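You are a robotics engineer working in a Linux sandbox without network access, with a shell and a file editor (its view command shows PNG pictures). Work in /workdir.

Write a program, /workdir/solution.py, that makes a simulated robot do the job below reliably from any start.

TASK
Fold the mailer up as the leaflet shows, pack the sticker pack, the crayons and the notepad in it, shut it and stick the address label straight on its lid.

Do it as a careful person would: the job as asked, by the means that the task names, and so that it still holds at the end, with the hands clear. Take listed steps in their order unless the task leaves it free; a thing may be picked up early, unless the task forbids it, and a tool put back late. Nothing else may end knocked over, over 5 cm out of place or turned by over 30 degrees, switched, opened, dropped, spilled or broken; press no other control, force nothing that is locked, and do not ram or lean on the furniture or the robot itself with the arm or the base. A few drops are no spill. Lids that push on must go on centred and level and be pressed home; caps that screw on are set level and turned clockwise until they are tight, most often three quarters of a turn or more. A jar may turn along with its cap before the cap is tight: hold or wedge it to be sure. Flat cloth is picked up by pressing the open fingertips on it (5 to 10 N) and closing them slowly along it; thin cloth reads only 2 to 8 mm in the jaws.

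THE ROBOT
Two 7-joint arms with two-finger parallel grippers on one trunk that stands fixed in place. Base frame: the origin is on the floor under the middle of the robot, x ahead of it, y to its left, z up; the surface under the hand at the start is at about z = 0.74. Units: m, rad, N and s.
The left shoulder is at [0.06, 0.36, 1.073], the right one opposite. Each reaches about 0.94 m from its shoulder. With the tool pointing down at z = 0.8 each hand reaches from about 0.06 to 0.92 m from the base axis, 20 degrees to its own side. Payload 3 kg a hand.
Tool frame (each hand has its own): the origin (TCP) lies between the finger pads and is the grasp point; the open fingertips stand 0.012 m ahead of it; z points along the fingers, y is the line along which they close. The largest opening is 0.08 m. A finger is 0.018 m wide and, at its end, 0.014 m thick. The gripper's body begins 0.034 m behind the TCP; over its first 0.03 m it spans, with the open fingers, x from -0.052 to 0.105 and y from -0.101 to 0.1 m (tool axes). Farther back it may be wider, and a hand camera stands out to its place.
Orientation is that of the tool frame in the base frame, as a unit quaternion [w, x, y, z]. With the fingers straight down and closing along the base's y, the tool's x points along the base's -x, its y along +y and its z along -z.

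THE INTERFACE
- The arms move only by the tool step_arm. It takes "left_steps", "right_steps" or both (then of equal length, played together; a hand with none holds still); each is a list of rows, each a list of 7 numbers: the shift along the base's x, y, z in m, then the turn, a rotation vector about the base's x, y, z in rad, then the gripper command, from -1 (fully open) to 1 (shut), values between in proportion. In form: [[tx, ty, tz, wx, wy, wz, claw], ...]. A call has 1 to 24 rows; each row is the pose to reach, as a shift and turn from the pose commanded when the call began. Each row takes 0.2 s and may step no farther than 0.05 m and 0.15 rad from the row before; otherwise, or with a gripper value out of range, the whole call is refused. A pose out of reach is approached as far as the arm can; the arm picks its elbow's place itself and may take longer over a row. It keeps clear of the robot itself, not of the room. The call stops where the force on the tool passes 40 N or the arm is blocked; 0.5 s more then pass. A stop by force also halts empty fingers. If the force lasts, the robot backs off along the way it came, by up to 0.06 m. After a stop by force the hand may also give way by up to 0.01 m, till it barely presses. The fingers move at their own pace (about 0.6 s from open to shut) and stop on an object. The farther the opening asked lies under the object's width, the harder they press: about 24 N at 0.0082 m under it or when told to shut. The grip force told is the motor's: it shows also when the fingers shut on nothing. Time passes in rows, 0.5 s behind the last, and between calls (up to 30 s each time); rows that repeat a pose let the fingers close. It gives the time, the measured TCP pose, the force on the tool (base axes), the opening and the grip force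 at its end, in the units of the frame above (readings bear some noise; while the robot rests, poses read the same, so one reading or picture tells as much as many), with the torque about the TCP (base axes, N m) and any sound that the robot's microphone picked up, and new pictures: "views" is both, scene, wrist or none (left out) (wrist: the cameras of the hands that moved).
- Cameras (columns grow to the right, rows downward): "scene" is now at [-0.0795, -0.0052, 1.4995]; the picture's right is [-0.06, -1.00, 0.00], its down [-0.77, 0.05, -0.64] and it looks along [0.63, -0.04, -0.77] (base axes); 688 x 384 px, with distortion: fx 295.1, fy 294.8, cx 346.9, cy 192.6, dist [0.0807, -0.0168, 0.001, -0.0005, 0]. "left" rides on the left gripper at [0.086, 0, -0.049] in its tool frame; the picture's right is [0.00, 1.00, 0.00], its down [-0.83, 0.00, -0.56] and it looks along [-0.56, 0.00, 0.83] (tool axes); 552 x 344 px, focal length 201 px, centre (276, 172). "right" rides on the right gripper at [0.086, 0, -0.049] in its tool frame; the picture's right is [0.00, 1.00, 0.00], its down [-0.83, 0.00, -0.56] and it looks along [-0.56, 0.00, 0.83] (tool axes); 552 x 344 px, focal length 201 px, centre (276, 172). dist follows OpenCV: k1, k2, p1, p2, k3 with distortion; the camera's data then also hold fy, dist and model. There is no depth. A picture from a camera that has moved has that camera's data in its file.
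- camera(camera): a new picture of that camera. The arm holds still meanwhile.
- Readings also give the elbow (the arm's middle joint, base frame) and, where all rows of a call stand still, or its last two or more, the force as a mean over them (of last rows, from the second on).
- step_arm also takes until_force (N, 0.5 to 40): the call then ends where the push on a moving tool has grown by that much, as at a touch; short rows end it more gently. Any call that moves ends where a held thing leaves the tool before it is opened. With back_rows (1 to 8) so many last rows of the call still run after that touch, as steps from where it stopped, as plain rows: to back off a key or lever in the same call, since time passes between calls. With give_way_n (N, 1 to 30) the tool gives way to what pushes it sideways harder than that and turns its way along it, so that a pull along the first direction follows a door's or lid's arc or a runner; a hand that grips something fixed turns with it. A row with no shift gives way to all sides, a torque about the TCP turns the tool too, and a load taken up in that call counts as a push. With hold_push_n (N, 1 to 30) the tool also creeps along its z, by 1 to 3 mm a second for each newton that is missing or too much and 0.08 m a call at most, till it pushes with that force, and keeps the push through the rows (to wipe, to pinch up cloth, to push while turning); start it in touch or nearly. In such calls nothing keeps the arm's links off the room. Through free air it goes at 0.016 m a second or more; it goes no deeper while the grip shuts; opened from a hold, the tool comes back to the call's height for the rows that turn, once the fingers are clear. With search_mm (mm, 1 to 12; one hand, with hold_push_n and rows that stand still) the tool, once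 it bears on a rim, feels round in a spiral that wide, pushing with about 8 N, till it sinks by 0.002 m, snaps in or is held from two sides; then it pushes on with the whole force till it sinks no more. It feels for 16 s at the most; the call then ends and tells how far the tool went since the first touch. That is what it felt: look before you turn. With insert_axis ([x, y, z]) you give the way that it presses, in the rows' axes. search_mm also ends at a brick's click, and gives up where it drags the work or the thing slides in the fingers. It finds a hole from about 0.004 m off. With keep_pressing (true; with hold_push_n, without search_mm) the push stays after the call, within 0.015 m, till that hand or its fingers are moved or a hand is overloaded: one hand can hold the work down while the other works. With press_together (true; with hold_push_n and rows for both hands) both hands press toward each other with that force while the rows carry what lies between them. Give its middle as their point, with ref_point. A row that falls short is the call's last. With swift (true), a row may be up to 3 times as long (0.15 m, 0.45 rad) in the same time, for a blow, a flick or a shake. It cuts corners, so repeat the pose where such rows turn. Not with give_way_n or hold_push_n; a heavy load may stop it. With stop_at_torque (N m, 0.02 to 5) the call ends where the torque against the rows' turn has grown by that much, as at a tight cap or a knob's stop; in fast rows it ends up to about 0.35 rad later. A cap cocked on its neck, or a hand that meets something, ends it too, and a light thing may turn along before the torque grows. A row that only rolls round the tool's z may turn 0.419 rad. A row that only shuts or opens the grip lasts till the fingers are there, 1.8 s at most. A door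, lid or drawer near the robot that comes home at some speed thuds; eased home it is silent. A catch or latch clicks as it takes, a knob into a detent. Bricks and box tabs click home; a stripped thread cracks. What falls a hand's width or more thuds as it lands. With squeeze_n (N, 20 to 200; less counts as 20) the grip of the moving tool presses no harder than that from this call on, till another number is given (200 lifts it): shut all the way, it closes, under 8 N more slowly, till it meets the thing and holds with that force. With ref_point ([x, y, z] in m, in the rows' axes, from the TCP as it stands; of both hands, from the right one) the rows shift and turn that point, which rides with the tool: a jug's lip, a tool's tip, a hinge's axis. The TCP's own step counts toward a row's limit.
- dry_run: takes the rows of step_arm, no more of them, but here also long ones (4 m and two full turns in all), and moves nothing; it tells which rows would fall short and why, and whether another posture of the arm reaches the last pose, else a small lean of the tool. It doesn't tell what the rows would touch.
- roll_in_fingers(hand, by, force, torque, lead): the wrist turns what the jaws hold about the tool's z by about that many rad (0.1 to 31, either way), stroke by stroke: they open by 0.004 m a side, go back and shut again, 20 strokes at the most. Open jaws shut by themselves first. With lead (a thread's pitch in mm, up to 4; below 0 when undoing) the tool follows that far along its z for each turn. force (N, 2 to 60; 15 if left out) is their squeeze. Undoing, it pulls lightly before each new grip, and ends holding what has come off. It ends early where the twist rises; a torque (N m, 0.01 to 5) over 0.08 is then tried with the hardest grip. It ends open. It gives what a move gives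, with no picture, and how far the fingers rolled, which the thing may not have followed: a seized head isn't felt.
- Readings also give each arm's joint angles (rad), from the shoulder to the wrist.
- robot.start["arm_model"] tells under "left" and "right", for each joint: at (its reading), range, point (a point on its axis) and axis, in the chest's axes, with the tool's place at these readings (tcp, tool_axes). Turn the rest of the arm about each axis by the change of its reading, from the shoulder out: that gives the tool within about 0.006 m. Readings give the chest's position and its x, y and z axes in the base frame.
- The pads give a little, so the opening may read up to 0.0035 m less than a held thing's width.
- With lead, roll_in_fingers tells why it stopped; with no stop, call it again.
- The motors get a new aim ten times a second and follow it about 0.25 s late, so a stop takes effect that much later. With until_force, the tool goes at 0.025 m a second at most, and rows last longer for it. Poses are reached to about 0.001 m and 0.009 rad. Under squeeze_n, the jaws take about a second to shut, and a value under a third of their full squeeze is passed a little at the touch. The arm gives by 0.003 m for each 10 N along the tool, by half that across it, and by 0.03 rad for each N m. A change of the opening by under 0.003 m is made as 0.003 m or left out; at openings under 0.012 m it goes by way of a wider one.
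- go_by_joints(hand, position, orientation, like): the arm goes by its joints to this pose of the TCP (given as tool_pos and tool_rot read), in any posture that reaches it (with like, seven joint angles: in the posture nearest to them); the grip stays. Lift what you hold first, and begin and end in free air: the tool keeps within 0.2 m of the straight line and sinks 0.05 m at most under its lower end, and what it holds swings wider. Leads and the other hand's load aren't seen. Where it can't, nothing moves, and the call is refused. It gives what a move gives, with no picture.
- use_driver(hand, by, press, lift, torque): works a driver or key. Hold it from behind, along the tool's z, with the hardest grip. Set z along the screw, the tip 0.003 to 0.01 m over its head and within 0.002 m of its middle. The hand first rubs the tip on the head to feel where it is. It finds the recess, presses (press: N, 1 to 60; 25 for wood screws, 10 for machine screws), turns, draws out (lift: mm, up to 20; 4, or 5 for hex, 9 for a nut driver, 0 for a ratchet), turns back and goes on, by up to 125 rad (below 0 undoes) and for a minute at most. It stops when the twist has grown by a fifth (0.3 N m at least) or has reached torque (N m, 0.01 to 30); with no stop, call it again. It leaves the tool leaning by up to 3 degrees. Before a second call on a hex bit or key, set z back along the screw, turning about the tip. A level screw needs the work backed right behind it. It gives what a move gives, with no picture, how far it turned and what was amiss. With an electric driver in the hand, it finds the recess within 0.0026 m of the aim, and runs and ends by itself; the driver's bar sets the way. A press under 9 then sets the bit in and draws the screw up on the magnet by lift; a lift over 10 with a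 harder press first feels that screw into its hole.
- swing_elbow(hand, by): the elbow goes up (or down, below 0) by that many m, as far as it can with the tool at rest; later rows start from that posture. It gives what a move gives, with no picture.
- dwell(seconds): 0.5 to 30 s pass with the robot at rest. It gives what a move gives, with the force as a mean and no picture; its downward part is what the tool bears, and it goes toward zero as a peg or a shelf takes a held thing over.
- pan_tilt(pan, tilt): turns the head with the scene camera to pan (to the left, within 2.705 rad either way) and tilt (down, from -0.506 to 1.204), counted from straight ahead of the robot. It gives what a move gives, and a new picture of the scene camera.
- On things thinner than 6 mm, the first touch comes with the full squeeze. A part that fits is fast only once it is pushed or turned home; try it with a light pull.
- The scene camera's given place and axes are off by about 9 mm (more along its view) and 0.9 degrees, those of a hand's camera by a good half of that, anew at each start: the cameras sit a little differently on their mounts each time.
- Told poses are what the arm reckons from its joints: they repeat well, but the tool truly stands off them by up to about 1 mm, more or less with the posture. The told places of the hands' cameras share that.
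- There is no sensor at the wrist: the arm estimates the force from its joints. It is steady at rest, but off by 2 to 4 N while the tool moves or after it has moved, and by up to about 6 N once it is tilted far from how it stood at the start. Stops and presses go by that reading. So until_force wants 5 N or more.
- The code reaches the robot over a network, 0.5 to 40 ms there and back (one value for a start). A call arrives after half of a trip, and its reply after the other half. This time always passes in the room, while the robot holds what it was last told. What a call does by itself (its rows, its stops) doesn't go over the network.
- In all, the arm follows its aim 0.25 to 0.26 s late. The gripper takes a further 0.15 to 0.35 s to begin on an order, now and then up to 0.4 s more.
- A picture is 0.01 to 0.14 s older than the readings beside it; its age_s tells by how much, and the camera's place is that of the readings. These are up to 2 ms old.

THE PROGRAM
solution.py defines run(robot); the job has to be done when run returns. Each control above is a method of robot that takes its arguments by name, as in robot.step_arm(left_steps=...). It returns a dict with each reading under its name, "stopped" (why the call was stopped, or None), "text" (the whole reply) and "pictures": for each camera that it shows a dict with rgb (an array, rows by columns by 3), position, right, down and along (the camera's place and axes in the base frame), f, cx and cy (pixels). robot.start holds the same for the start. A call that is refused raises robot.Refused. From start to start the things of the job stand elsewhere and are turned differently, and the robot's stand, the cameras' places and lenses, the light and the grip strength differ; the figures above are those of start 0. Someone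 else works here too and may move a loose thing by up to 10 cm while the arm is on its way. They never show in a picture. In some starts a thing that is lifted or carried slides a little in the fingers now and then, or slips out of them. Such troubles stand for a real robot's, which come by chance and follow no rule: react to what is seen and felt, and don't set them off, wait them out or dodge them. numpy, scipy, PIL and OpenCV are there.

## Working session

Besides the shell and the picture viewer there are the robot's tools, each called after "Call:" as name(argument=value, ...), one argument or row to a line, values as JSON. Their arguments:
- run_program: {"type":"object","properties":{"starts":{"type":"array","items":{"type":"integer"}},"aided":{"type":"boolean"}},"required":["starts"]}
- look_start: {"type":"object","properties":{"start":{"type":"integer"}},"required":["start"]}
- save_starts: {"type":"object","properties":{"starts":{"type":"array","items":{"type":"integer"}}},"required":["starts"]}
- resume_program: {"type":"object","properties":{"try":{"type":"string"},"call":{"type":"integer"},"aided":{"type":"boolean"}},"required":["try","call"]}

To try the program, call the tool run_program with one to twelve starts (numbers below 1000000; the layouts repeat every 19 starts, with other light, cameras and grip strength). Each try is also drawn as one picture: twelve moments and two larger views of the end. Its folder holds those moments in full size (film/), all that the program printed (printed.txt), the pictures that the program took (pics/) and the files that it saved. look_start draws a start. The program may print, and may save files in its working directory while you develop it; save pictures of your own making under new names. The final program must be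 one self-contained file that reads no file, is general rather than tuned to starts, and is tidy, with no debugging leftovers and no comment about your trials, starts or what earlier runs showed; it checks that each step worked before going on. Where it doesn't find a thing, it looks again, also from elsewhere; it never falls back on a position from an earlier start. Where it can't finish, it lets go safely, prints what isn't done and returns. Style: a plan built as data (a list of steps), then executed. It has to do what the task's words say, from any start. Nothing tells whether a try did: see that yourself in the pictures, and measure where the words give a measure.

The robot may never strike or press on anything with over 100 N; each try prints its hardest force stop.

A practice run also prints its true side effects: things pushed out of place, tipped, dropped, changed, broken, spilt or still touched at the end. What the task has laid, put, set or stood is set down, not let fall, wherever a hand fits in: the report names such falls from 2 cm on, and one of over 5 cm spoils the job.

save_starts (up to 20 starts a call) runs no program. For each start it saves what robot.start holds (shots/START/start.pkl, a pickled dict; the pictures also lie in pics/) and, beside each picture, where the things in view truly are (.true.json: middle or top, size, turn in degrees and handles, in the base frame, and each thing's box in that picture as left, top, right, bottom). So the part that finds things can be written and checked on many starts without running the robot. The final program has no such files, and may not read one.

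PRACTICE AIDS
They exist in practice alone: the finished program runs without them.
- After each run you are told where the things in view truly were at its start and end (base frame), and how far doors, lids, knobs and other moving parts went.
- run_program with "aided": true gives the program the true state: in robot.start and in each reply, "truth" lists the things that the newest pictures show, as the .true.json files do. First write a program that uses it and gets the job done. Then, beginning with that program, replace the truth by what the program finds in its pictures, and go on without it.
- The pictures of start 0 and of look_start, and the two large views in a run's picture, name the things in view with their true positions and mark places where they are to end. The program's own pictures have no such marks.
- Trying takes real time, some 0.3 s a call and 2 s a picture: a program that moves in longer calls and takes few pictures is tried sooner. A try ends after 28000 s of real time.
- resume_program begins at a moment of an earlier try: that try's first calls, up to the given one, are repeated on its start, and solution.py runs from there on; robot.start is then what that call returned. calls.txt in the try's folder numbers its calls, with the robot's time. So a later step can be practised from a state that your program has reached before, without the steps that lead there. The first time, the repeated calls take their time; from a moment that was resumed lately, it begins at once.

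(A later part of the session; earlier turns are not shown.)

View /workdir/tmp/sheet.png

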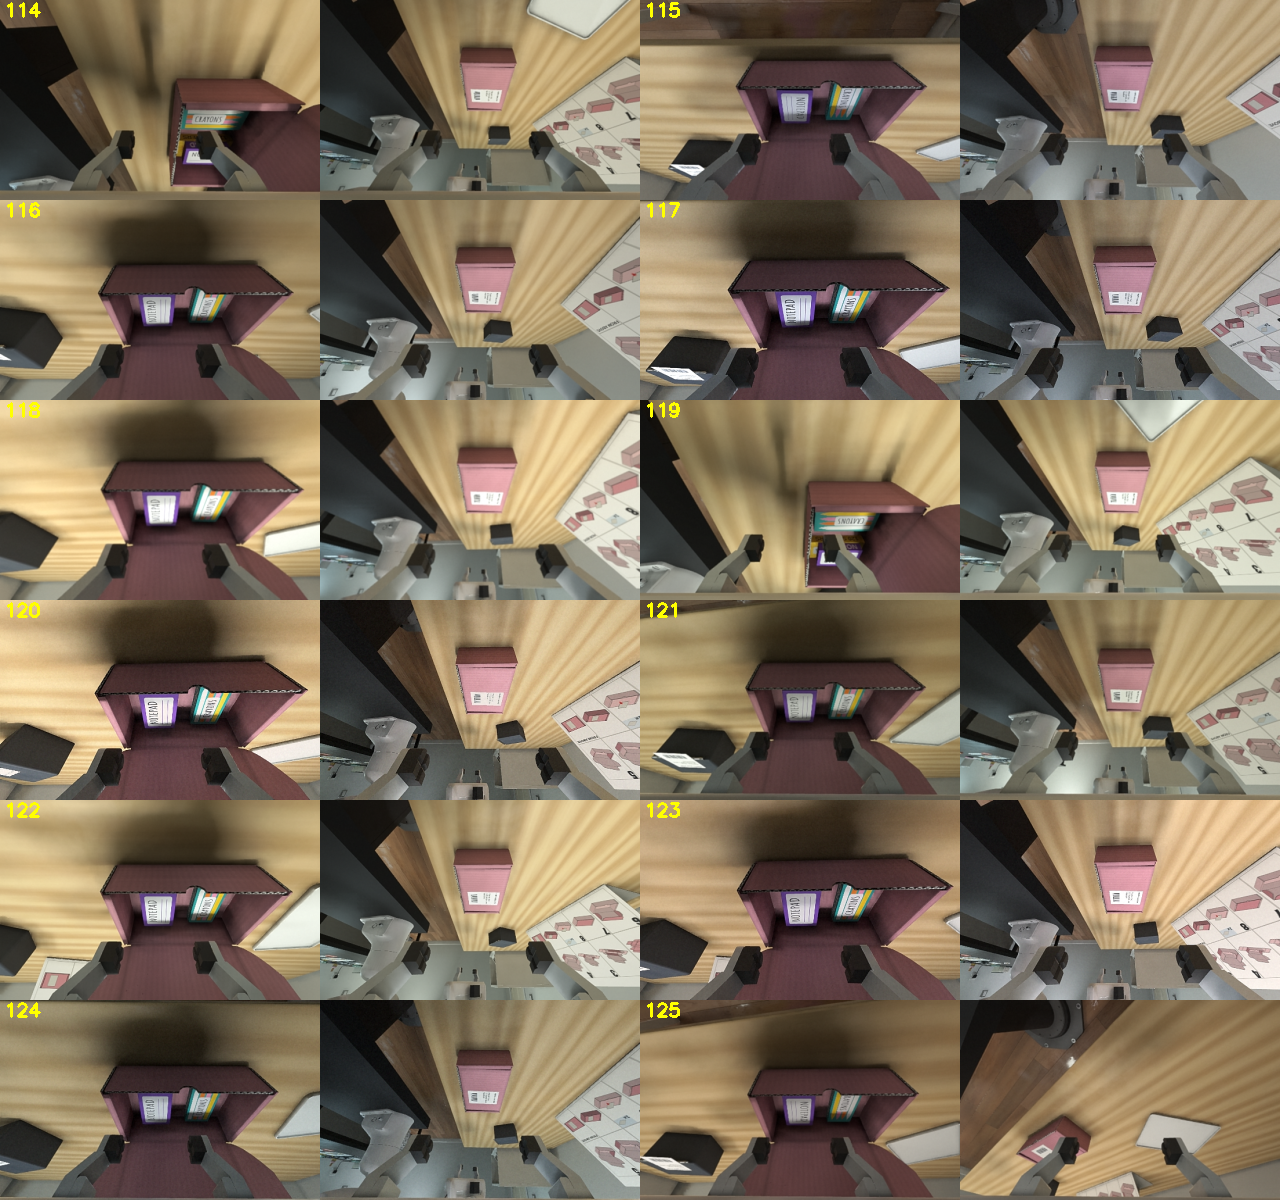

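Call:
run_program(
  starts=[126,127,128,129,130,131,132,135,136,137,138,140],
)

```text
start 126: the program ran to its end; ended at 870 s after 661 calls; force stops 1, the hardest at 40 N; side effects: none; picture: runs/081_start126/film.png
truly, at the start (base frame, m): mailer middle [0.469, -0.167, 0.741], turned -54.0 degrees; sticker pack middle [0.52, 0.25, 0.752], turned 95.0 degrees; mailer inside top [0.472, -0.165, 0.743], turned -54.0 degrees; crayons middle [0.441, 0.242, 0.753], turned 97.0 degrees; notepad middle [0.6, 0.257, 0.752], turned 94.0 degrees; address label middle [0.611, -0.443, 0.815], turned -87.0 degrees; mailer right outer wall middle [0.545, -0.27, 0.741], turned to -0.0 degrees (shut 90.0, open 0.0); mailer right wall top middle [0.564, -0.296, 0.741], turned to 0.0 degrees (shut 90.0, open 0.0); mailer right back ear middle [0.611, -0.213, 0.741], turned to 0.0 degrees (shut 90.0, open 0.0); mailer right front ear middle [0.471, -0.316, 0.741], turned to -0.0 degrees (shut 90.0, open 0.0); mailer right inner wall middle [0.583, -0.321, 0.741], turned to 0.0 degrees (shut 90.0, open 0.0); mailer back wall middle [0.54, -0.115, 0.741], turned to -0.0 degrees (shut 90.0, open 0.0); mailer front wall middle [0.398, -0.219, 0.741], turned to 0.0 degrees (shut 90.0, open 0.0); mailer right lid wing middle [0.675, -0.15, 0.741], turned to 0.0 degrees (shut 90.0, open 0.0); mailer lid middle [0.609, -0.064, 0.741], turned to -0.0 degrees (shut 90.0, open 0.0); mailer left outer wall middle [0.393, -0.065, 0.741], turned to -0.0 degrees (shut 90.0, open 0.0)
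truly, at the end (base frame, m): address label middle [0.472, -0.058, 0.799], turned -88.0 degrees; order tray middle [0.519, 0.249, 0.745], turned 95.0 degrees; mailer right wall top middle [0.472, -0.137, 0.8], turned to 88.9 degrees (shut 90.0, open 0.0); mailer left wall top middle [0.467, 0.054, 0.8], turned to 88.9 degrees (shut 90.0, open 0.0); mailer right outer wall middle [0.472, -0.14, 0.771], turned to 89.5 degrees (shut 90.0, open 0.0); mailer left outer wall middle [0.467, 0.057, 0.771], turned to 89.5 degrees (shut 90.0, open 0.0); mailer right inner wall middle [0.471, -0.133, 0.771], turned to 90.4 degrees (shut 90.0, open 0.0); label feeder middle [0.654, -0.441, 0.777], turned -87.0 degrees; mailer left inner wall middle [0.467, 0.05, 0.771], turned to 90.4 degrees (shut 90.0, open 0.0); mailer lid middle [0.47, -0.042, 0.797], turned to 91.5 degrees (shut 90.0, open 0.0); mailer front wall middle [0.41, -0.043, 0.77], turned to 89.3 degrees (shut 90.0, open 0.0)
truly, parts that move: mailer right outer wall turns from 90 (shut) to 0 (open) degrees: -0 at the start, -0.1 to 90.4 on the way, 89.5 at the end; mailer right wall top turns from 90 (shut) to 0 (open) degrees: 0 at the start, -0.4 to 99.1 on the way, 88.9 at the end; mailer right back ear turns from 90 (shut) to 0 (open) degrees: 0 at the start, -11.6 to 159.4 on the way, 89.5 at the end; mailer right front ear turns from 90 (shut) to 0 (open) degrees: -0 at the start, -0 to 151.2 on the way, 89.5 at the end; mailer right inner wall turns from 90 (shut) to 0 (open) degrees: 0 at the start, 0 to 107.3 on the way, 90.4 at the end; mailer back wall turns from 90 (shut) to 0 (open) degrees: -0 at the start, -2.1 to 141.5 on the way, 90.8 at the end; mailer front wall turns from 90 (shut) to 0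 (open) degrees: 0 at the start, -5.3 to 133.9 on the way, 89.3 at the end; mailer right lid wing turns from 90 (shut) to 0 (open) degrees: 0 at the start, -8.3 to 168.2 on the way, 88.9 at the end
fold in the left ears: a move was stopped: stopped in row 4 (left hand): the arm was blocked (arm near the other arm); the commanded pose is now the measured one
pack the crayons: the fingers have lost the crayons
The mailer is packed, shut and labelled.

start 127: the program ran to its end; ended at 805 s after 608 calls; force stops 0; side effects: none; picture: runs/081_start127/film.png
truly, at the start (base frame, m): mailer middle [0.581, -0.14, 0.741], turned -64.0 degrees; sticker pack middle [0.621, 0.253, 0.752], turned 58.0 degrees; mailer inside top [0.585, -0.138, 0.743], turned -64.0 degrees; crayons middle [0.554, 0.295, 0.753], turned 59.0 degrees; notepad middle [0.69, 0.21, 0.752], turned 56.0 degrees; address label middle [0.622, -0.469, 0.815], turned -74.0 degrees; order tray middle [0.62, 0.254, 0.745], turned 58.0 degrees; mailer right front ear middle [0.556, -0.287, 0.741], turned to -0.0 degrees (shut 90.0, open 0.0); mailer front wall middle [0.502, -0.178, 0.741], turned to 0.0 degrees (shut 90.0, open 0.0); mailer right outer wall middle [0.637, -0.254, 0.741], turned to -0.0 degrees (shut 90.0, open 0.0); mailer right wall top middle [0.651, -0.284, 0.741], turned to 0.0 degrees (shut 90.0, open 0.0); mailer left lid wing middle [0.692, 0.035, 0.741], turned to 0.0 degrees (shut 90.0, open 0.0); mailer right inner wall middle [0.665, -0.312, 0.741], turned to 0.0 degrees (shut 90.0, open 0.0); mailer left back ear middle [0.606, 0.007, 0.741], turned to 0.0 degrees (shut 90.0, open 0.0); mailer left inner wall middle [0.497, 0.032, 0.741],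 turned to 0.0 degrees (shut 90.0, open 0.0); label feeder middle [0.662, -0.458, 0.777], turned -74.0 degrees
truly, at the end (base frame, m): address label middle [0.464, -0.074, 0.799], turned -94.0 degrees; mailer right wall top middle [0.456, -0.151, 0.8], turned to 88.5 degrees (shut 90.0, open 0.0); mailer left wall top middle [0.47, 0.039, 0.8], turned to 87.3 degrees (shut 90.0, open 0.0); order tray middle [0.621, 0.253, 0.745], turned 58.0 degrees; mailer right outer wall middle [0.456, -0.155, 0.771], turned to 89.5 degrees (shut 90.0, open 0.0); mailer left outer wall middle [0.47, 0.042, 0.771], turned to 89.5 degrees (shut 90.0, open 0.0); mailer right inner wall middle [0.456, -0.147, 0.771], turned to 90.8 degrees (shut 90.0, open 0.0); mailer left inner wall middle [0.47, 0.035, 0.771], turned to 92.0 degrees (shut 90.0, open 0.0); label feeder middle [0.663, -0.458, 0.777], turned -74.0 degrees; mailer lid middle [0.464, -0.056, 0.797], turned to 91.5 degrees (shut 90.0, open 0.0); mailer front wall middle [0.404, -0.052, 0.77], turned to 89.3 degrees (shut 90.0, open 0.0)
truly, parts that move: mailer right front ear turns from 90 (shut) to 0 (open) degrees: -0 at the start, -0.9 to 149.7 on the way, 89.5 at the end; mailer front wall turns from 90 (shut) to 0 (open) degrees: 0 at the start, -4.1 to 134.7 on the way, 89.3 at the end; mailer right outer wall turns from 90 (shut) to 0 (open) degrees: -0 at the start, -0.1 to 90.4 on the way, 89.5 at the end; mailer right wall top turns from 90 (shut) to 0 (open) degrees: 0 at the start, 0 to 99.2 on the way, 88.5 at the end; mailer left lid wing turns from 90 (shut) to 0 (open) degrees: 0 at the start, -1 to 169.2 on the way, 89.1 at the end; mailer right inner wall turns from 90 (shut) to 0 (open) degrees: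 0 at the start, -0.1 to 103.9 on the way, 90.8 at the end; mailer left back ear turns from 90 (shut) to 0 (open) degrees: 0 at the start, -11.3 to 158.7 on the way, 89.5 at the end; mailer left inner wall turns from 90 (shut) to 0 (open) degrees: 0 at the start, 0 to 110.5 on the way, 92 at the end
The mailer is packed, shut and labelled.

start 128: the program ran to its end; ended at 828 s after 611 calls; force stops 0; side effects: none; picture: runs/081_start128/film.png
truly, at the start (base frame, m): mailer middle [0.426, -0.086, 0.741], turned -104.0 degrees; sticker pack middle [0.486, 0.303, 0.752], turned 119.0 degrees; mailer inside top [0.43, -0.087, 0.743], turned -104.0 degrees; crayons middle [0.416, 0.265, 0.753], turned 120.0 degrees; notepad middle [0.557, 0.342, 0.752], turned 117.0 degrees; address label middle [0.556, -0.342, 0.815], turned -84.0 degrees; label feeder middle [0.598, -0.337, 0.777], turned -84.0 degrees; mailer right lid wing middle [0.571, -0.233, 0.741], turned to 0.0 degrees (shut 90.0, open 0.0); mailer lid middle [0.595, -0.128, 0.741], turned to -0.0 degrees (shut 90.0, open 0.0); mailer tuck flap middle [0.676, -0.147, 0.741], turned to -0.0 degrees (shut 90.0, open 0.0); mailer right back ear middle [0.481, -0.224, 0.741], turned to 0.0 degrees (shut 90.0, open 0.0); mailer back wall middle [0.512, -0.107, 0.741], turned to -0.0 degrees (shut 90.0, open 0.0); mailer left lid wing middle [0.623, -0.023, 0.741], turned to 0.0 degrees (shut 90.0, open 0.0); order tray middle [0.485, 0.302, 0.745], turned 119.0 degrees; mailer right outer wall middle [0.395, -0.21, 0.741], turned to -0.0 degrees (shut 90.0, open 0.0); mailer left back ear middle [0.539, 0.011, 0.741], turned to 0.0 degrees (shut 90.0, open 0.0)
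truly, at the end (base frame, m): address label middle [0.463, -0.04, 0.799], turned -83.0 degrees; order tray middle [0.485, 0.302, 0.745], turned 119.0 degrees; label feeder middle [0.599, -0.337, 0.777], turned -84.0 degrees; mailer left wall top middle [0.446, 0.073, 0.8], turned to 85.4 degrees (shut 90.0, open 0.0); mailer right wall top middle [0.467, -0.116, 0.8], turned to 88.9 degrees (shut 90.0, open 0.0); mailer left outer wall middle [0.445, 0.077, 0.771], turned to 89.5 degrees (shut 90.0, open 0.0); mailer right outer wall middle [0.468, -0.119, 0.771], turned to 89.5 degrees (shut 90.0, open 0.0); mailer left inner wall middle [0.446, 0.07, 0.772], turned to 93.9 degrees (shut 90.0, open 0.0); mailer right inner wall middle [0.467, -0.112, 0.771], turned to 90.4 degrees (shut 90.0, open 0.0); mailer lid middle [0.457, -0.021, 0.797], turned to 91.5 degrees (shut 90.0, open 0.0); mailer front wall middle [0.398, -0.028, 0.77], turned to 89.4 degrees (shut 90.0, open 0.0)
truly, parts that move: mailer right lid wing turns from 90 (shut) to 0 (open) degrees: 0 at the start, -9.5 to 169.9 on the way, 89.8 at the end; mailer lid turns from 90 (shut) to 0 (open) degrees: -0 at the start, -8.9 to 91.5 on the way, 91.5 at the end; mailer tuck flap turns from 90 (shut) to 0 (open) degrees: -0 at the start, -0.2 to 118.9 on the way, 88 at the end; mailer right back ear turns from 90 (shut) to 0 (open) degrees: 0 at the start, -12 to 156.7 on the way, 89.5 at the end; mailer back wall turns from 90 (shut) to 0 (open) degrees: -0 at the start, -2.5 to 141.7 on the way, 90.8 at the end; mailer left lid wing turns from 90 (shut) to 0 (open) degrees: 0 at the start, 0 to 166.2 on the way, 89 at the end; mailer right outer wall turns from 90 (shut) to 0 (open) degrees: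 -0 at the start, -0.2 to 90.4 on the way, 89.5 at the end; mailer left back ear turns from 90 (shut) to 0 (open) degrees: 0 at the start, -1.2 to 157.6 on the way, 89.5 at the end
The mailer is packed, shut and labelled.

start 129: the program ran to its end; ended at 866 s after 646 calls; force stops 2, the hardest at 40 N; side effects: none; picture: runs/081_start129/film.png
truly, at the start (base frame, m): mailer middle [0.444, -0.212, 0.741], turned -99.0 degrees; sticker pack middle [0.481, 0.242, 0.752], turned -113.0 degrees; mailer inside top [0.448, -0.213, 0.743], turned -99.0 degrees; crayons middle [0.554, 0.212, 0.753], turned -111.0 degrees; notepad middle [0.406, 0.274, 0.752], turned -115.0 degrees; address label middle [0.517, -0.452, 0.815], turned -117.0 degrees; order tray middle [0.482, 0.242, 0.745], turned -113.0 degrees; mailer lid middle [0.617, -0.24, 0.741], turned to -0.0 degrees (shut 90.0, open 0.0); mailer back wall middle [0.531, -0.226, 0.741], turned to -0.0 degrees (shut 90.0, open 0.0); mailer right lid wing middle [0.601, -0.347, 0.741], turned to 0.0 degrees (shut 90.0, open 0.0); mailer tuck flap middle [0.698, -0.253, 0.741], turned to -0.0 degrees (shut 90.0, open 0.0); mailer left inner wall middle [0.475, -0.023, 0.741], turned to 0.0 degrees (shut 90.0, open 0.0); mailer right back ear middle [0.511, -0.345, 0.741], turned to 0.0 degrees (shut 90.0, open 0.0); mailer left lid wing middle [0.635, -0.133, 0.741], turned to 0.0 degrees (shut 90.0, open 0.0); label feeder middle [0.554, -0.47, 0.777], turned -117.0 degrees; mailer left wall top middle [0.47, -0.054, 0.741], turned to 0.0 degrees (shut 90.0, open 0.0)
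truly, at the end (base frame, m): address label middle [0.446, -0.046, 0.799], turned -77.0 degrees; order tray middle [0.482, 0.242, 0.745], turned -113.0 degrees; label feeder middle [0.554, -0.471, 0.777], turned -117.0 degrees; mailer left wall top middle [0.417, 0.062, 0.8], turned to 84.0 degrees (shut 90.0, open 0.0); mailer right wall top middle [0.46, -0.124, 0.8], turned to 89.6 degrees (shut 90.0, open 0.0); mailer left outer wall middle [0.416, 0.065, 0.771], turned to 89.5 degrees (shut 90.0, open 0.0); mailer right outer wall middle [0.46, -0.127, 0.771], turned to 89.5 degrees (shut 90.0, open 0.0); mailer left inner wall middle [0.418, 0.058, 0.772], turned to 95.2 degrees (shut 90.0, open 0.0); mailer left lid wing middle [0.419, 0.054, 0.776], turned to 89.0 degrees (shut 90.0, open 0.0); mailer right inner wall middle [0.459, -0.12, 0.771], turned to 89.7 degrees (shut 90.0, open 0.0); mailer lid middle [0.439, -0.031, 0.797], turned to 91.5 degrees (shut 90.0, open 0.0); mailer front wall middle [0.381, -0.044, 0.77], turned to 89.3 degrees (shut 90.0, open 0.0)
truly, parts that move: mailer lid turns from 90 (shut) to 0 (open) degrees: -0 at the start, -7.9 to 91.5 on the way, 91.5 at the end; mailer back wall turns from 90 (shut) to 0 (open) degrees: -0 at the start, -1.5 to 141.1 on the way, 90.8 at the end; mailer right lid wing turns from 90 (shut) to 0 (open) degrees: 0 at the start, -10.1 to 169.3 on the way, 89.3 at the end; mailer tuck flap turns from 90 (shut) to 0 (open) degrees: -0 at the start, -0.7 to 118.5 on the way, 88 at the end; mailer left inner wall turns from 90 (shut) to 0 (open) degrees: 0 at the start, 0 to 109.9 on the way, 95.2 at the end; mailer right back ear turns from 90 (shut) to 0 (open) degrees: 0 at the start, -1 to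 157.7 on the way, 89.5 at the end; mailer left lid wing turns from 90 (shut) to 0 (open) degrees: 0 at the start, -0.3 to 166.9 on the way, 89 at the end; mailer left wall top turns from 90 (shut) to 0 (open) degrees: 0 at the start, -0.4 to 84.9 on the way, 84 at the end
The mailer is packed, shut and labelled.

start 130: the program ran to its end; ended at 799 s after 597 calls; force stops 0; side effects: none; picture: runs/081_start130/film.png
truly, at the start (base frame, m): mailer middle [0.455, -0.201, 0.741], turned -91.0 degrees; sticker pack middle [0.441, 0.264, 0.752], turned -33.0 degrees; mailer inside top [0.459, -0.202, 0.743], turned -91.0 degrees; crayons middle [0.484, 0.33, 0.753], turned -31.0 degrees; notepad middle [0.397, 0.196, 0.752], turned -35.0 degrees; address label middle [0.54, -0.442, 0.815], turned -118.0 degrees; order tray middle [0.441, 0.265, 0.745], turned -33.0 degrees; mailer back wall middle [0.543, -0.204, 0.741], turned to -0.0 degrees (shut 90.0, open 0.0); mailer right outer wall middle [0.452, -0.329, 0.741], turned to -0.0 degrees (shut 90.0, open 0.0); mailer right back ear middle [0.539, -0.325, 0.741], turned to 0.0 degrees (shut 90.0, open 0.0); mailer front wall middle [0.368, -0.199, 0.741], turned to 0.0 degrees (shut 90.0, open 0.0); mailer right wall top middle [0.451, -0.361, 0.741], turned to 0.0 degrees (shut 90.0, open 0.0); mailer right front ear middle [0.366, -0.32, 0.741], turned to -0.0 degrees (shut 90.0, open 0.0); mailer right inner wall middle [0.45, -0.393, 0.741], turned to 0.0 degrees (shut 90.0, open 0.0); mailer lid middle [0.63, -0.206, 0.741], turned to -0.0 degrees (shut 90.0, open 0.0); mailer left outer wall middle [0.458, -0.074, 0.741], turned to -0.0 degrees (shut 90.0, open 0.0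)
truly, at the end (base frame, m): address label middle [0.477, -0.111, 0.799], turned -88.0 degrees; order tray middle [0.441, 0.264, 0.745], turned -33.0 degrees; label feeder middle [0.578, -0.462, 0.777], turned -118.0 degrees; mailer right wall top middle [0.475, -0.189, 0.8], turned to 88.8 degrees (shut 90.0, open 0.0); mailer right outer wall middle [0.475, -0.193, 0.771], turned to 89.5 degrees (shut 90.0, open 0.0); mailer right inner wall middle [0.475, -0.185, 0.771], turned to 90.5 degrees (shut 90.0, open 0.0); mailer left wall top middle [0.47, 0.001, 0.8], turned to 89.3 degrees (shut 90.0, open 0.0); mailer left outer wall middle [0.47, 0.004, 0.771], turned to 89.5 degrees (shut 90.0, open 0.0); mailer left inner wall middle [0.47, -0.003, 0.771], turned to 90.0 degrees (shut 90.0, open 0.0); mailer left lid wing middle [0.471, -0.007, 0.776], turned to 88.9 degrees (shut 90.0, open 0.0); mailer lid middle [0.474, -0.094, 0.797], turned to 91.5 degrees (shut 90.0, open 0.0); mailer front wall middle [0.413, -0.096, 0.77], turned to 89.4 degrees (shut 90.0, open 0.0)
truly, parts that move: mailer back wall turns from 90 (shut) to 0 (open) degrees: -0 at the start, -0.7 to 141.9 on the way, 90.8 at the end; mailer right outer wall turns from 90 (shut) to 0 (open) degrees: -0 at the start, -0.4 to 90.4 on the way, 89.5 at the end; mailer right back ear turns from 90 (shut) to 0 (open) degrees: 0 at the start, -12.4 to 155.2 on the way, 89.5 at the end; mailer front wall turns from 90 (shut) to 0 (open) degrees: 0 at the start, -3.9 to 135.2 on the way, 89.4 at the end; mailer right wall top turns from 90 (shut) to 0 (open) degrees: 0 at the start, -0.4 to 99 on the way, 88.8 at the end; mailer right front ear turns from 90 (shut) to 0 (open) degrees: -0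 at the start, -1.8 to 147 on the way, 89.5 at the end; mailer right inner wall turns from 90 (shut) to 0 (open) degrees: 0 at the start, -0.1 to 108.5 on the way, 90.5 at the end; mailer lid turns from 90 (shut) to 0 (open) degrees: -0 at the start, -8.5 to 91.5 on the way, 91.5 at the end
pack the notepad: the fingers did not close on the notepad
The mailer is packed, shut and labelled.

start 131: the program ran to its end; ended at 792 s after 586 calls; force stops 0; side effects: none; picture: runs/081_start131/film.png
truly, at the start (base frame, m): mailer middle [0.451, -0.166, 0.741], turned -58.0 degrees; sticker pack middle [0.641, 0.267, 0.752], turned 106.0 degrees; mailer inside top [0.454, -0.164, 0.743], turned -58.0 degrees; crayons middle [0.565, 0.245, 0.753], turned 108.0 degrees; notepad middle [0.719, 0.289, 0.752], turned 104.0 degrees; address label middle [0.496, -0.443, 0.815], turned -83.0 degrees; label feeder middle [0.537, -0.438, 0.777], turned -83.0 degrees; mailer left lid wing middle [0.541, 0.02, 0.741], turned to 0.0 degrees (shut 90.0, open 0.0); mailer right inner wall middle [0.553, -0.328, 0.741], turned to 0.0 degrees (shut 90.0, open 0.0); mailer right wall top middle [0.536, -0.301, 0.741], turned to 0.0 degrees (shut 90.0, open 0.0); order tray middle [0.64, 0.267, 0.745], turned 106.0 degrees; mailer right outer wall middle [0.519, -0.274, 0.741], turned to -0.0 degrees (shut 90.0, open 0.0); mailer right back ear middle [0.589, -0.222, 0.741], turned to 0.0 degrees (shut 90.0, open 0.0); mailer left back ear middle [0.46, -0.017, 0.741], turned to 0.0 degrees (shut 90.0, open 0.0); mailer right front ear middle [0.442, -0.314, 0.741], turned to -0.0 degrees (shut 90.0, open 0.0); mailer right lid wing middle [0.657,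 -0.163, 0.741], turned to 0.0 degrees (shut 90.0, open 0.0)
truly, at the end (base frame, m): address label middle [0.475, -0.066, 0.799], turned -89.0 degrees; label feeder middle [0.538, -0.438, 0.777], turned -83.0 degrees; mailer left wall top middle [0.472, 0.046, 0.8], turned to 83.5 degrees (shut 90.0, open 0.0); mailer right wall top middle [0.475, -0.144, 0.8], turned to 88.6 degrees (shut 90.0, open 0.0); mailer left outer wall middle [0.471, 0.05, 0.771], turned to 89.6 degrees (shut 90.0, open 0.0); mailer right outer wall middle [0.475, -0.147, 0.771], turned to 89.5 degrees (shut 90.0, open 0.0); mailer left inner wall middle [0.472, 0.043, 0.772], turned to 95.8 degrees (shut 90.0, open 0.0); order tray middle [0.64, 0.267, 0.745], turned 106.0 degrees; mailer right inner wall middle [0.475, -0.14, 0.771], turned to 90.7 degrees (shut 90.0, open 0.0); mailer lid middle [0.474, -0.049, 0.797], turned to 91.5 degrees (shut 90.0, open 0.0); mailer front wall middle [0.414, -0.05, 0.77], turned to 89.4 degrees (shut 90.0, open 0.0)
truly, parts that move: mailer left lid wing turns from 90 (shut) to 0 (open) degrees: 0 at the start, -1 to 168.4 on the way, 89 at the end; mailer right inner wall turns from 90 (shut) to 0 (open) degrees: 0 at the start, -0.1 to 107.2 on the way, 90.7 at the end; mailer right wall top turns from 90 (shut) to 0 (open) degrees: 0 at the start, 0 to 99.2 on the way, 88.6 at the end; mailer right outer wall turns from 90 (shut) to 0 (open) degrees: -0 at the start, -0 to 90.4 on the way, 89.5 at the end; mailer right back ear turns from 90 (shut) to 0 (open) degrees: 0 at the start, -1.1 to 157.9 on the way, 89.5 at the end; mailer left back ear turns from 90 (shut) to 0 (open) degrees: 0 at the start, -10.7 to 159.1 on the way, 89.5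 at the end; mailer right front ear turns from 90 (shut) to 0 (open) degrees: -0 at the start, -0 to 151.3 on the way, 89.5 at the end; mailer right lid wing turns from 90 (shut) to 0 (open) degrees: 0 at the start, -9.5 to 167.2 on the way, 88.9 at the end
The mailer is packed, shut and labelled.

start 132: the program ran to its end; ended at 784 s after 598 calls; force stops 0; side effects: none; picture: runs/081_start132/film.png
truly, at the start (base frame, m): mailer middle [0.502, -0.09, 0.741], turned -76.0 degrees; sticker pack middle [0.557, 0.288, 0.752], turned 54.0 degrees; mailer inside top [0.505, -0.089, 0.743], turned -76.0 degrees; crayons middle [0.493, 0.334, 0.753], turned 56.0 degrees; notepad middle [0.623, 0.241, 0.752], turned 53.0 degrees; address label middle [0.603, -0.429, 0.815], turned -111.0 degrees; order tray middle [0.556, 0.288, 0.745], turned 54.0 degrees; mailer right back ear middle [0.616, -0.185, 0.741], turned to 0.0 degrees (shut 90.0, open 0.0); mailer right outer wall middle [0.533, -0.213, 0.741], turned to -0.0 degrees (shut 90.0, open 0.0); mailer left inner wall middle [0.454, 0.096, 0.741], turned to 0.0 degrees (shut 90.0, open 0.0); mailer back wall middle [0.587, -0.068, 0.741], turned to -0.0 degrees (shut 90.0, open 0.0); mailer right wall top middle [0.541, -0.245, 0.741], turned to 0.0 degrees (shut 90.0, open 0.0); mailer right inner wall middle [0.549, -0.275, 0.741], turned to 0.0 degrees (shut 90.0, open 0.0); mailer right lid wing middle [0.699, -0.151, 0.741], turned to 0.0 degrees (shut 90.0, open 0.0); mailer left wall top middle [0.462, 0.065, 0.741], turned to 0.0 degrees (shut 90.0, open 0.0); mailer right front ear middle [0.448, -0.229, 0.741], turned to -0.0 degrees (shut 90.0, open 0.0)
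truly, at the end (base frame, m): address label middle [0.47, -0.051, 0.799], turned -95.0 degrees; order tray middle [0.556, 0.288, 0.745], turned 54.0 degrees; mailer right wall top middle [0.462, -0.13, 0.8], turned to 88.6 degrees (shut 90.0, open 0.0); mailer left wall top middle [0.476, 0.06, 0.8], turned to 84.9 degrees (shut 90.0, open 0.0); mailer right outer wall middle [0.461, -0.133, 0.771], turned to 89.5 degrees (shut 90.0, open 0.0); label feeder middle [0.642, -0.444, 0.777], turned -111.0 degrees; mailer left outer wall middle [0.477, 0.063, 0.771], turned to 89.5 degrees (shut 90.0, open 0.0); mailer right inner wall middle [0.462, -0.126, 0.771], turned to 90.7 degrees (shut 90.0, open 0.0); mailer left inner wall middle [0.476, 0.056, 0.772], turned to 94.3 degrees (shut 90.0, open 0.0); mailer lid middle [0.47, -0.035, 0.797], turned to 91.5 degrees (shut 90.0, open 0.0); mailer front wall middle [0.41, -0.03, 0.77], turned to 89.3 degrees (shut 90.0, open 0.0)
truly, parts that move: mailer right back ear turns from 90 (shut) to 0 (open) degrees: 0 at the start, -1 to 159.3 on the way, 89.5 at the end; mailer right outer wall turns from 90 (shut) to 0 (open) degrees: -0 at the start, -0.1 to 90.4 on the way, 89.5 at the end; mailer left inner wall turns from 90 (shut) to 0 (open) degrees: 0 at the start, 0 to 109 on the way, 94.3 at the end; mailer back wall turns from 90 (shut) to 0 (open) degrees: -0 at the start, -1.8 to 141.1 on the way, 90.8 at the end; mailer right wall top turns from 90 (shut) to 0 (open) degrees: 0 at the start, 0 to 99.2 on the way, 88.6 at the end; mailer right inner wall turns from 90 (shut) to 0 (open) degrees: 0 at the start, -0.1 to 103.7 on the way, 90.7 at the end; mailer right lid wing turns from 90 (shut) to 0 (open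) degrees: 0 at the start, -8.2 to 168.8 on the way, 88.9 at the end; mailer left wall top turns from 90 (shut) to 0 (open) degrees: 0 at the start, -0.3 to 89.1 on the way, 84.9 at the end
The mailer is packed, shut and labelled.

start 135: the program ran to its end; ended at 788 s after 585 calls; force stops 0; side effects: none; picture: runs/081_start135/film.png
truly, at the start (base frame, m): mailer middle [0.464, 0.003, 0.741], turned -77.0 degrees; sticker pack middle [0.5, 0.374, 0.752], turned 149.0 degrees; mailer inside top [0.467, 0.004, 0.743], turned -77.0 degrees; crayons middle [0.459, 0.306, 0.753], turned 151.0 degrees; notepad middle [0.541, 0.443, 0.752], turned 147.0 degrees; address label middle [0.512, -0.332, 0.815], turned -104.0 degrees; order tray middle [0.499, 0.373, 0.745], turned 149.0 degrees; mailer right outer wall middle [0.492, -0.121, 0.741], turned to -0.0 degrees (shut 90.0, open 0.0); mailer back wall middle [0.549, 0.023, 0.741], turned to -0.0 degrees (shut 90.0, open 0.0); mailer right back ear middle [0.575, -0.095, 0.741], turned to 0.0 degrees (shut 90.0, open 0.0); mailer right wall top middle [0.5, -0.152, 0.741], turned to 0.0 degrees (shut 90.0, open 0.0); mailer front wall middle [0.378, -0.016, 0.741], turned to 0.0 degrees (shut 90.0, open 0.0); mailer right front ear middle [0.406, -0.134, 0.741], turned to -0.0 degrees (shut 90.0, open 0.0); mailer right inner wall middle [0.507, -0.183, 0.741], turned to 0.0 degrees (shut 90.0, open 0.0); mailer left inner wall middle [0.42, 0.19, 0.741], turned to 0.0 degrees (shut 90.0, open 0.0); mailer left wall top middle [0.427, 0.159, 0.741], turned to 0.0 degrees (shut 90.0, open 0.0)
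truly, at the end (base frame, m): address label middle [0.475, -0.02, 0.799], turned -89.0 degrees; label feeder middle [0.553, -0.342, 0.777], turned -104.0 degrees; order tray middle [0.5, 0.383, 0.745], turned 150.0 degrees; mailer right wall top middle [0.474, -0.1, 0.8], turned to 89.9 degrees (shut 90.0, open 0.0); mailer left wall top middle [0.472, 0.091, 0.8], turned to 85.6 degrees (shut 90.0, open 0.0); mailer right outer wall middle [0.474, -0.103, 0.771], turned to 89.5 degrees (shut 90.0, open 0.0); mailer left outer wall middle [0.472, 0.094, 0.771], turned to 89.5 degrees (shut 90.0, open 0.0); mailer right inner wall middle [0.474, -0.096, 0.771], turned to 89.4 degrees (shut 90.0, open 0.0); mailer left inner wall middle [0.472, 0.087, 0.772], turned to 93.7 degrees (shut 90.0, open 0.0); mailer lid middle [0.474, -0.005, 0.797], turned to 91.5 degrees (shut 90.0, open 0.0); mailer front wall middle [0.414, -0.005, 0.77], turned to 89.3 degrees (shut 90.0, open 0.0)
truly, parts that move: mailer right outer wall turns from 90 (shut) to 0 (open) degrees: -0 at the start, -0 to 90.4 on the way, 89.5 at the end; mailer back wall turns from 90 (shut) to 0 (open) degrees: -0 at the start, -2 to 141.3 on the way, 90.8 at the end; mailer right back ear turns from 90 (shut) to 0 (open) degrees: 0 at the start, -11.2 to 158.8 on the way, 89.5 at the end; mailer right wall top turns from 90 (shut) to 0 (open) degrees: 0 at the start, -0.5 to 99.1 on the way, 89.9 at the end; mailer front wall turns from 90 (shut) to 0 (open) degrees: 0 at the start, -5 to 134.5 on the way, 89.3 at the end; mailer right front ear turns from 90 (shut) to 0 (open) degrees: -0 at the start, -0.7 to 149.4 on the way, 89.5 at the end; mailer right inner wall turns from 90 (shut) to 0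 (open) degrees: 0 at the start, 0 to 100.4 on the way, 89.4 at the end; mailer left inner wall turns from 90 (shut) to 0 (open) degrees: 0 at the start, -0.2 to 110.5 on the way, 93.7 at the end
The mailer is packed, shut and labelled.

start 136: the program ran to its end; ended at 830 s after 621 calls; force stops 1, the hardest at 40 N; side effects: none; picture: runs/081_start136/film.png
truly, at the start (base frame, m): mailer middle [0.488, -0.034, 0.741], turned 25.0 degrees; sticker pack middle [0.719, 0.373, 0.752], turned 128.0 degrees; mailer inside top [0.486, -0.03, 0.743], turned 25.0 degrees; crayons middle [0.656, 0.324, 0.753], turned 129.0 degrees; notepad middle [0.783, 0.422, 0.752], turned 126.0 degrees; address label middle [0.603, -0.288, 0.815], turned -103.0 degrees; label feeder middle [0.644, -0.297, 0.777], turned -103.0 degrees; mailer right front ear middle [0.634, -0.062, 0.741], turned to -0.0 degrees (shut 90.0, open 0.0); mailer front wall middle [0.525, -0.113, 0.741], turned to 0.0 degrees (shut 90.0, open 0.0); mailer right outer wall middle [0.604, 0.02, 0.741], turned to -0.0 degrees (shut 90.0, open 0.0); mailer right wall top middle [0.633, 0.033, 0.741], turned to 0.0 degrees (shut 90.0, open 0.0); mailer left front ear middle [0.415, -0.164, 0.741], turned to -0.0 degrees (shut 90.0, open 0.0); mailer right inner wall middle [0.662, 0.047, 0.741], turned to 0.0 degrees (shut 90.0, open 0.0); mailer leaflet middle [0.92, -0.082, 0.873], turned -83.0 degrees; mailer right lid wing middle [0.512, 0.171, 0.741], turned to 0.0 degrees (shut 90.0, open 0.0); mailer tuck flap middle [0.38, 0.199, 0.741], turned to -0.0 degrees (shut 90.0, open 0.0)
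truly, at the end (base frame, m): address label middle [0.469, -0.032, 0.799], turned -88.0 degrees; mailer left wall top middle [0.462, 0.082, 0.8], turned to 89.7 degrees (shut 90.0, open 0.0); mailer right wall top middle [0.468, -0.109, 0.8], turned to 87.0 degrees (shut 90.0, open 0.0); label feeder middle [0.645, -0.297, 0.777], turned -103.0 degrees; mailer left outer wall middle [0.462, 0.085, 0.771], turned to 89.5 degrees (shut 90.0, open 0.0); mailer right outer wall middle [0.468, -0.112, 0.771], turned to 89.5 degrees (shut 90.0, open 0.0); mailer left inner wall middle [0.462, 0.078, 0.771], turned to 89.6 degrees (shut 90.0, open 0.0); mailer right inner wall middle [0.468, -0.105, 0.771], turned to 92.3 degrees (shut 90.0, open 0.0); mailer lid middle [0.466, -0.014, 0.797], turned to 91.5 degrees (shut 90.0, open 0.0); order tray middle [0.717, 0.372, 0.745], turned 128.0 degrees; mailer front wall middle [0.406, -0.015, 0.77], turned to 89.3 degrees (shut 90.0, open 0.0)
truly, parts that move: mailer right front ear turns from 90 (shut) to 0 (open) degrees: -0 at the start, -0 to 145.4 on the way, 89.5 at the end; mailer front wall turns from 90 (shut) to 0 (open) degrees: 0 at the start, -4.2 to 133.3 on the way, 89.3 at the end; mailer right outer wall turns from 90 (shut) to 0 (open) degrees: -0 at the start, -0.2 to 90.4 on the way, 89.5 at the end; mailer right wall top turns from 90 (shut) to 0 (open) degrees: 0 at the start, -0.4 to 99.3 on the way, 87 at the end; mailer left front ear turns from 90 (shut) to 0 (open) degrees: -0 at the start, -0 to 151.8 on the way, 89.5 at the end; mailer right inner wall turns from 90 (shut) to 0 (open) degrees: 0 at the start, -0.2 to 110.7 on the way, 92.3 at the end; mailer right lid wing turns from 90 (shut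) to 0 (open) degrees: 0 at the start, -8.9 to 167.8 on the way, 89 at the end; mailer tuck flap turns from 90 (shut) to 0 (open) degrees: -0 at the start, -0.1 to 117.9 on the way, 88 at the end
The mailer is packed, shut and labelled.

start 137: the program ran to its end; ended at 803 s after 600 calls; force stops 0; side effects: none; picture: runs/081_start137/film.png
truly, at the start (base frame, m): mailer middle [0.489, -0.088, 0.741], turned -140.0 degrees; sticker pack middle [0.639, 0.291, 0.752], turned -155.0 degrees; mailer inside top [0.491, -0.091, 0.743], turned -140.0 degrees; crayons middle [0.672, 0.22, 0.753], turned -153.0 degrees; notepad middle [0.605, 0.365, 0.752], turned -157.0 degrees; address label middle [0.511, -0.448, 0.815], turned -80.0 degrees; mailer lid middle [0.6, -0.222, 0.741], turned to -0.0 degrees (shut 90.0, open 0.0); mailer back wall middle [0.545, -0.156, 0.741], turned to -0.0 degrees (shut 90.0, open 0.0); mailer right lid wing middle [0.518, -0.293, 0.741], turned to 0.0 degrees (shut 90.0, open 0.0); mailer right back ear middle [0.451, -0.232, 0.741], turned to 0.0 degrees (shut 90.0, open 0.0); mailer tuck flap middle [0.653, -0.286, 0.741], turned to -0.0 degrees (shut 90.0, open 0.0); mailer left lid wing middle [0.684, -0.154, 0.741], turned to 0.0 degrees (shut 90.0, open 0.0); mailer right outer wall middle [0.391, -0.17, 0.741], turned to -0.0 degrees (shut 90.0, open 0.0); mailer left back ear middle [0.637, -0.077, 0.741], turned to 0.0 degrees (shut 90.0, open 0.0); label feeder middle [0.552, -0.44, 0.777], turned -80.0 degrees; mailer right wall top middle [0.366, -0.19, 0.741], turned to 0.0 degrees (shut 90.0, open 0.0)
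truly, at the end (base frame, m): address label middle [0.477, -0.074, 0.799], turned -96.0 degrees; label feeder middle [0.553, -0.44, 0.777], turned -80.0 degrees; mailer right wall top middle [0.467, -0.15, 0.8], turned to 88.0 degrees (shut 90.0, open 0.0); mailer left wall top middle [0.484, 0.04, 0.8], turned to 86.1 degrees (shut 90.0, open 0.0); mailer right outer wall middle [0.466, -0.153, 0.771], turned to 89.5 degrees (shut 90.0, open 0.0); order tray middle [0.639, 0.29, 0.745], turned -155.0 degrees; mailer left outer wall middle [0.485, 0.043, 0.771], turned to 89.5 degrees (shut 90.0, open 0.0); mailer right inner wall middle [0.467, -0.146, 0.771], turned to 91.3 degrees (shut 90.0, open 0.0); mailer left inner wall middle [0.484, 0.036, 0.771], turned to 93.2 degrees (shut 90.0, open 0.0); mailer lid middle [0.476, -0.055, 0.797], turned to 91.5 degrees (shut 90.0, open 0.0); mailer front wall middle [0.416, -0.05, 0.77], turned to 89.4 degrees (shut 90.0, open 0.0)
truly, parts that move: mailer lid turns from 90 (shut) to 0 (open) degrees: -0 at the start, -8.6 to 91.5 on the way, 91.5 at the end; mailer back wall turns from 90 (shut) to 0 (open) degrees: -0 at the start, -0.5 to 141.2 on the way, 90.8 at the end; mailer right lid wing turns from 90 (shut) to 0 (open) degrees: 0 at the start, -8.9 to 167.7 on the way, 88.9 at the end; mailer right back ear turns from 90 (shut) to 0 (open) degrees: 0 at the start, -1.2 to 159.4 on the way, 89.5 at the end; mailer tuck flap turns from 90 (shut) to 0 (open) degrees: -0 at the start, -0.1 to 118.9 on the way, 88 at the end; mailer left lid wing turns from 90 (shut) to 0 (open) degrees: 0 at the start, 0 to 169.1 on the way, 89.1 at the end; mailer right outer wall turns from 90 (shut) to 0 (open) degrees: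 -0 at the start, -0 to 90.3 on the way, 89.5 at the end; mailer left back ear turns from 90 (shut) to 0 (open) degrees: 0 at the start, -11 to 159.1 on the way, 89.5 at the end
The mailer is packed, shut and labelled.

start 138: the program ran to its end; ended at 839 s after 631 calls; force stops 0; side effects: none; picture: runs/081_start138/film.png
truly, at the start (base frame, m): mailer middle [0.436, -0.17, 0.741], turned -72.0 degrees; sticker pack middle [0.489, 0.199, 0.752], turned -135.0 degrees; mailer inside top [0.44, -0.168, 0.743], turned -72.0 degrees; crayons middle [0.544, 0.143, 0.753], turned -134.0 degrees; notepad middle [0.432, 0.257, 0.752], turned -137.0 degrees; address label middle [0.475, -0.448, 0.815], turned -114.0 degrees; mailer right outer wall middle [0.476, -0.291, 0.741], turned to -0.0 degrees (shut 90.0, open 0.0); mailer right wall top middle [0.487, -0.321, 0.741], turned to 0.0 degrees (shut 90.0, open 0.0); mailer right front ear middle [0.392, -0.312, 0.741], turned to -0.0 degrees (shut 90.0, open 0.0); mailer right back ear middle [0.557, -0.257, 0.741], turned to 0.0 degrees (shut 90.0, open 0.0); mailer right inner wall middle [0.497, -0.351, 0.741], turned to 0.0 degrees (shut 90.0, open 0.0); mailer front wall middle [0.353, -0.197, 0.741], turned to 0.0 degrees (shut 90.0, open 0.0); mailer back wall middle [0.52, -0.142, 0.741], turned to -0.0 degrees (shut 90.0, open 0.0); order tray middle [0.489, 0.199, 0.745], turned -135.0 degrees; label feeder middle [0.513, -0.465, 0.777], turned -114.0 degrees; mailer right lid wing middle [0.637, -0.217, 0.741], turned to 0.0 degrees (shut 90.0, open 0.0)
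truly, at the end (base frame, m): address label middle [0.467, -0.075, 0.799], turned -87.0 degrees; label feeder middle [0.513, -0.465, 0.777], turned -114.0 degrees; order tray middle [0.496, 0.204, 0.745], turned -132.0 degrees; mailer right wall top middle [0.469, -0.154, 0.8], turned to 88.4 degrees (shut 90.0, open 0.0); mailer left wall top middle [0.461, 0.036, 0.8], turned to 85.5 degrees (shut 90.0, open 0.0); mailer right outer wall middle [0.469, -0.157, 0.771], turned to 89.5 degrees (shut 90.0, open 0.0); mailer left outer wall middle [0.461, 0.04, 0.771], turned to 89.5 degrees (shut 90.0, open 0.0); mailer right inner wall middle [0.468, -0.15, 0.771], turned to 90.9 degrees (shut 90.0, open 0.0); mailer left inner wall middle [0.461, 0.032, 0.772], turned to 93.7 degrees (shut 90.0, open 0.0); mailer lid middle [0.466, -0.059, 0.797], turned to 91.5 degrees (shut 90.0, open 0.0); mailer front wall middle [0.406, -0.061, 0.77], turned to 89.3 degrees (shut 90.0, open 0.0)
truly, parts that move: mailer right outer wall turns from 90 (shut) to 0 (open) degrees: -0 at the start, -0 to 90.4 on the way, 89.5 at the end; mailer right wall top turns from 90 (shut) to 0 (open) degrees: 0 at the start, 0 to 99.1 on the way, 88.4 at the end; mailer right front ear turns from 90 (shut) to 0 (open) degrees: -0 at the start, -0.8 to 149.6 on the way, 89.5 at the end; mailer right back ear turns from 90 (shut) to 0 (open) degrees: 0 at the start, -1.1 to 157.2 on the way, 89.5 at the end; mailer right inner wall turns from 90 (shut) to 0 (open) degrees: 0 at the start, -0.1 to 102.5 on the way, 90.9 at the end; mailer front wall turns from 90 (shut) to 0 (open) degrees: 0 at the start, -4 to 134.5 on the way, 89.3 at the end; mailer back wall turns from 90 (shut) to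 0 (open) degrees: -0 at the start, -1.1 to 141.6 on the way, 90.8 at the end; mailer right lid wing turns from 90 (shut) to 0 (open) degrees: 0 at the start, -10.4 to 168.5 on the way, 88.9 at the end
The mailer is packed, shut and labelled.

start 140: the program ran to its end; ended at 834 s after 604 calls; force stops 0; side effects: none; picture: runs/081_start140/film.png
truly, at the start (base frame, m): mailer middle [0.511, -0.109, 0.741], turned -101.0 degrees; sticker pack middle [0.568, 0.203, 0.752], turned 77.0 degrees; mailer inside top [0.515, -0.109, 0.743], turned -101.0 degrees; crayons middle [0.491, 0.22, 0.753], turned 79.0 degrees; notepad middle [0.648, 0.185, 0.752], turned 76.0 degrees; address label middle [0.579, -0.402, 0.815], turned -101.0 degrees; order tray middle [0.567, 0.203, 0.745], turned 77.0 degrees; label feeder middle [0.619, -0.41, 0.777], turned -101.0 degrees; mailer right back ear middle [0.573, -0.244, 0.741], turned to 0.0 degrees (shut 90.0, open 0.0); mailer right lid wing middle [0.663, -0.248, 0.741], turned to 0.0 degrees (shut 90.0, open 0.0); mailer right wall top middle [0.481, -0.266, 0.741], turned to 0.0 degrees (shut 90.0, open 0.0); mailer right inner wall middle [0.475, -0.297, 0.741], turned to 0.0 degrees (shut 90.0, open 0.0); mailer left inner wall middle [0.548, 0.08, 0.741], turned to 0.0 degrees (shut 90.0, open 0.0); mailer right outer wall middle [0.487, -0.234, 0.741], turned to -0.0 degrees (shut 90.0, open 0.0); mailer lid middle [0.682, -0.142, 0.741], turned to -0.0 degrees (shut 90.0, open 0.0); mailer back wall middle [0.598, -0.125, 0.741], turned to -0.0 degrees (shut 90.0, open 0.0)
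truly, at the end (base frame, m): address label middle [0.479, -0.105, 0.799], turned -95.0 degrees; order tray middle [0.568, 0.203, 0.745], turned 77.0 degrees; label feeder middle [0.62, -0.41, 0.777], turned -101.0 degrees; mailer right wall top middle [0.468, -0.185, 0.8], turned to 88.3 degrees (shut 90.0, open 0.0); mailer right outer wall middle [0.468, -0.189, 0.771], turned to 89.5 degrees (shut 90.0, open 0.0); mailer right inner wall middle [0.469, -0.181, 0.771], turned to 91.0 degrees (shut 90.0, open 0.0); mailer left wall top middle [0.485, 0.004, 0.8], turned to 85.3 degrees (shut 90.0, open 0.0); mailer left outer wall middle [0.485, 0.008, 0.771], turned to 89.5 degrees (shut 90.0, open 0.0); mailer left inner wall middle [0.485, 0.001, 0.772], turned to 93.9 degrees (shut 90.0, open 0.0); mailer lid middle [0.477, -0.09, 0.797], turned to 91.5 degrees (shut 90.0, open 0.0); mailer front wall middle [0.417, -0.085, 0.77], turned to 89.3 degrees (shut 90.0, open 0.0)
truly, parts that move: mailer right back ear turns from 90 (shut) to 0 (open) degrees: 0 at the start, -11.3 to 159.7 on the way, 89.5 at the end; mailer right lid wing turns from 90 (shut) to 0 (open) degrees: 0 at the start, -8.6 to 169.5 on the way, 91.5 at the end; mailer right wall top turns from 90 (shut) to 0 (open) degrees: 0 at the start, -0.4 to 99.1 on the way, 88.3 at the end; mailer right inner wall turns from 90 (shut) to 0 (open) degrees: 0 at the start, -0.1 to 108.1 on the way, 91 at the end; mailer left inner wall turns from 90 (shut) to 0 (open) degrees: 0 at the start, -0.2 to 109.7 on the way, 93.9 at the end; mailer right outer wall turns from 90 (shut) to 0 (open) degrees: -0 at the start, -0.1 to 90.4 on the way, 89.5 at the end; mailer lid turns from 90 (shut) to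 0 (open) degrees: -0 at the start, -8.1 to 91.5 on the way, 91.5 at the end; mailer back wall turns from 90 (shut) to 0 (open) degrees: -0 at the start, -0.7 to 141.4 on the way, 90.8 at the end
The mailer is packed, shut and labelled.
```

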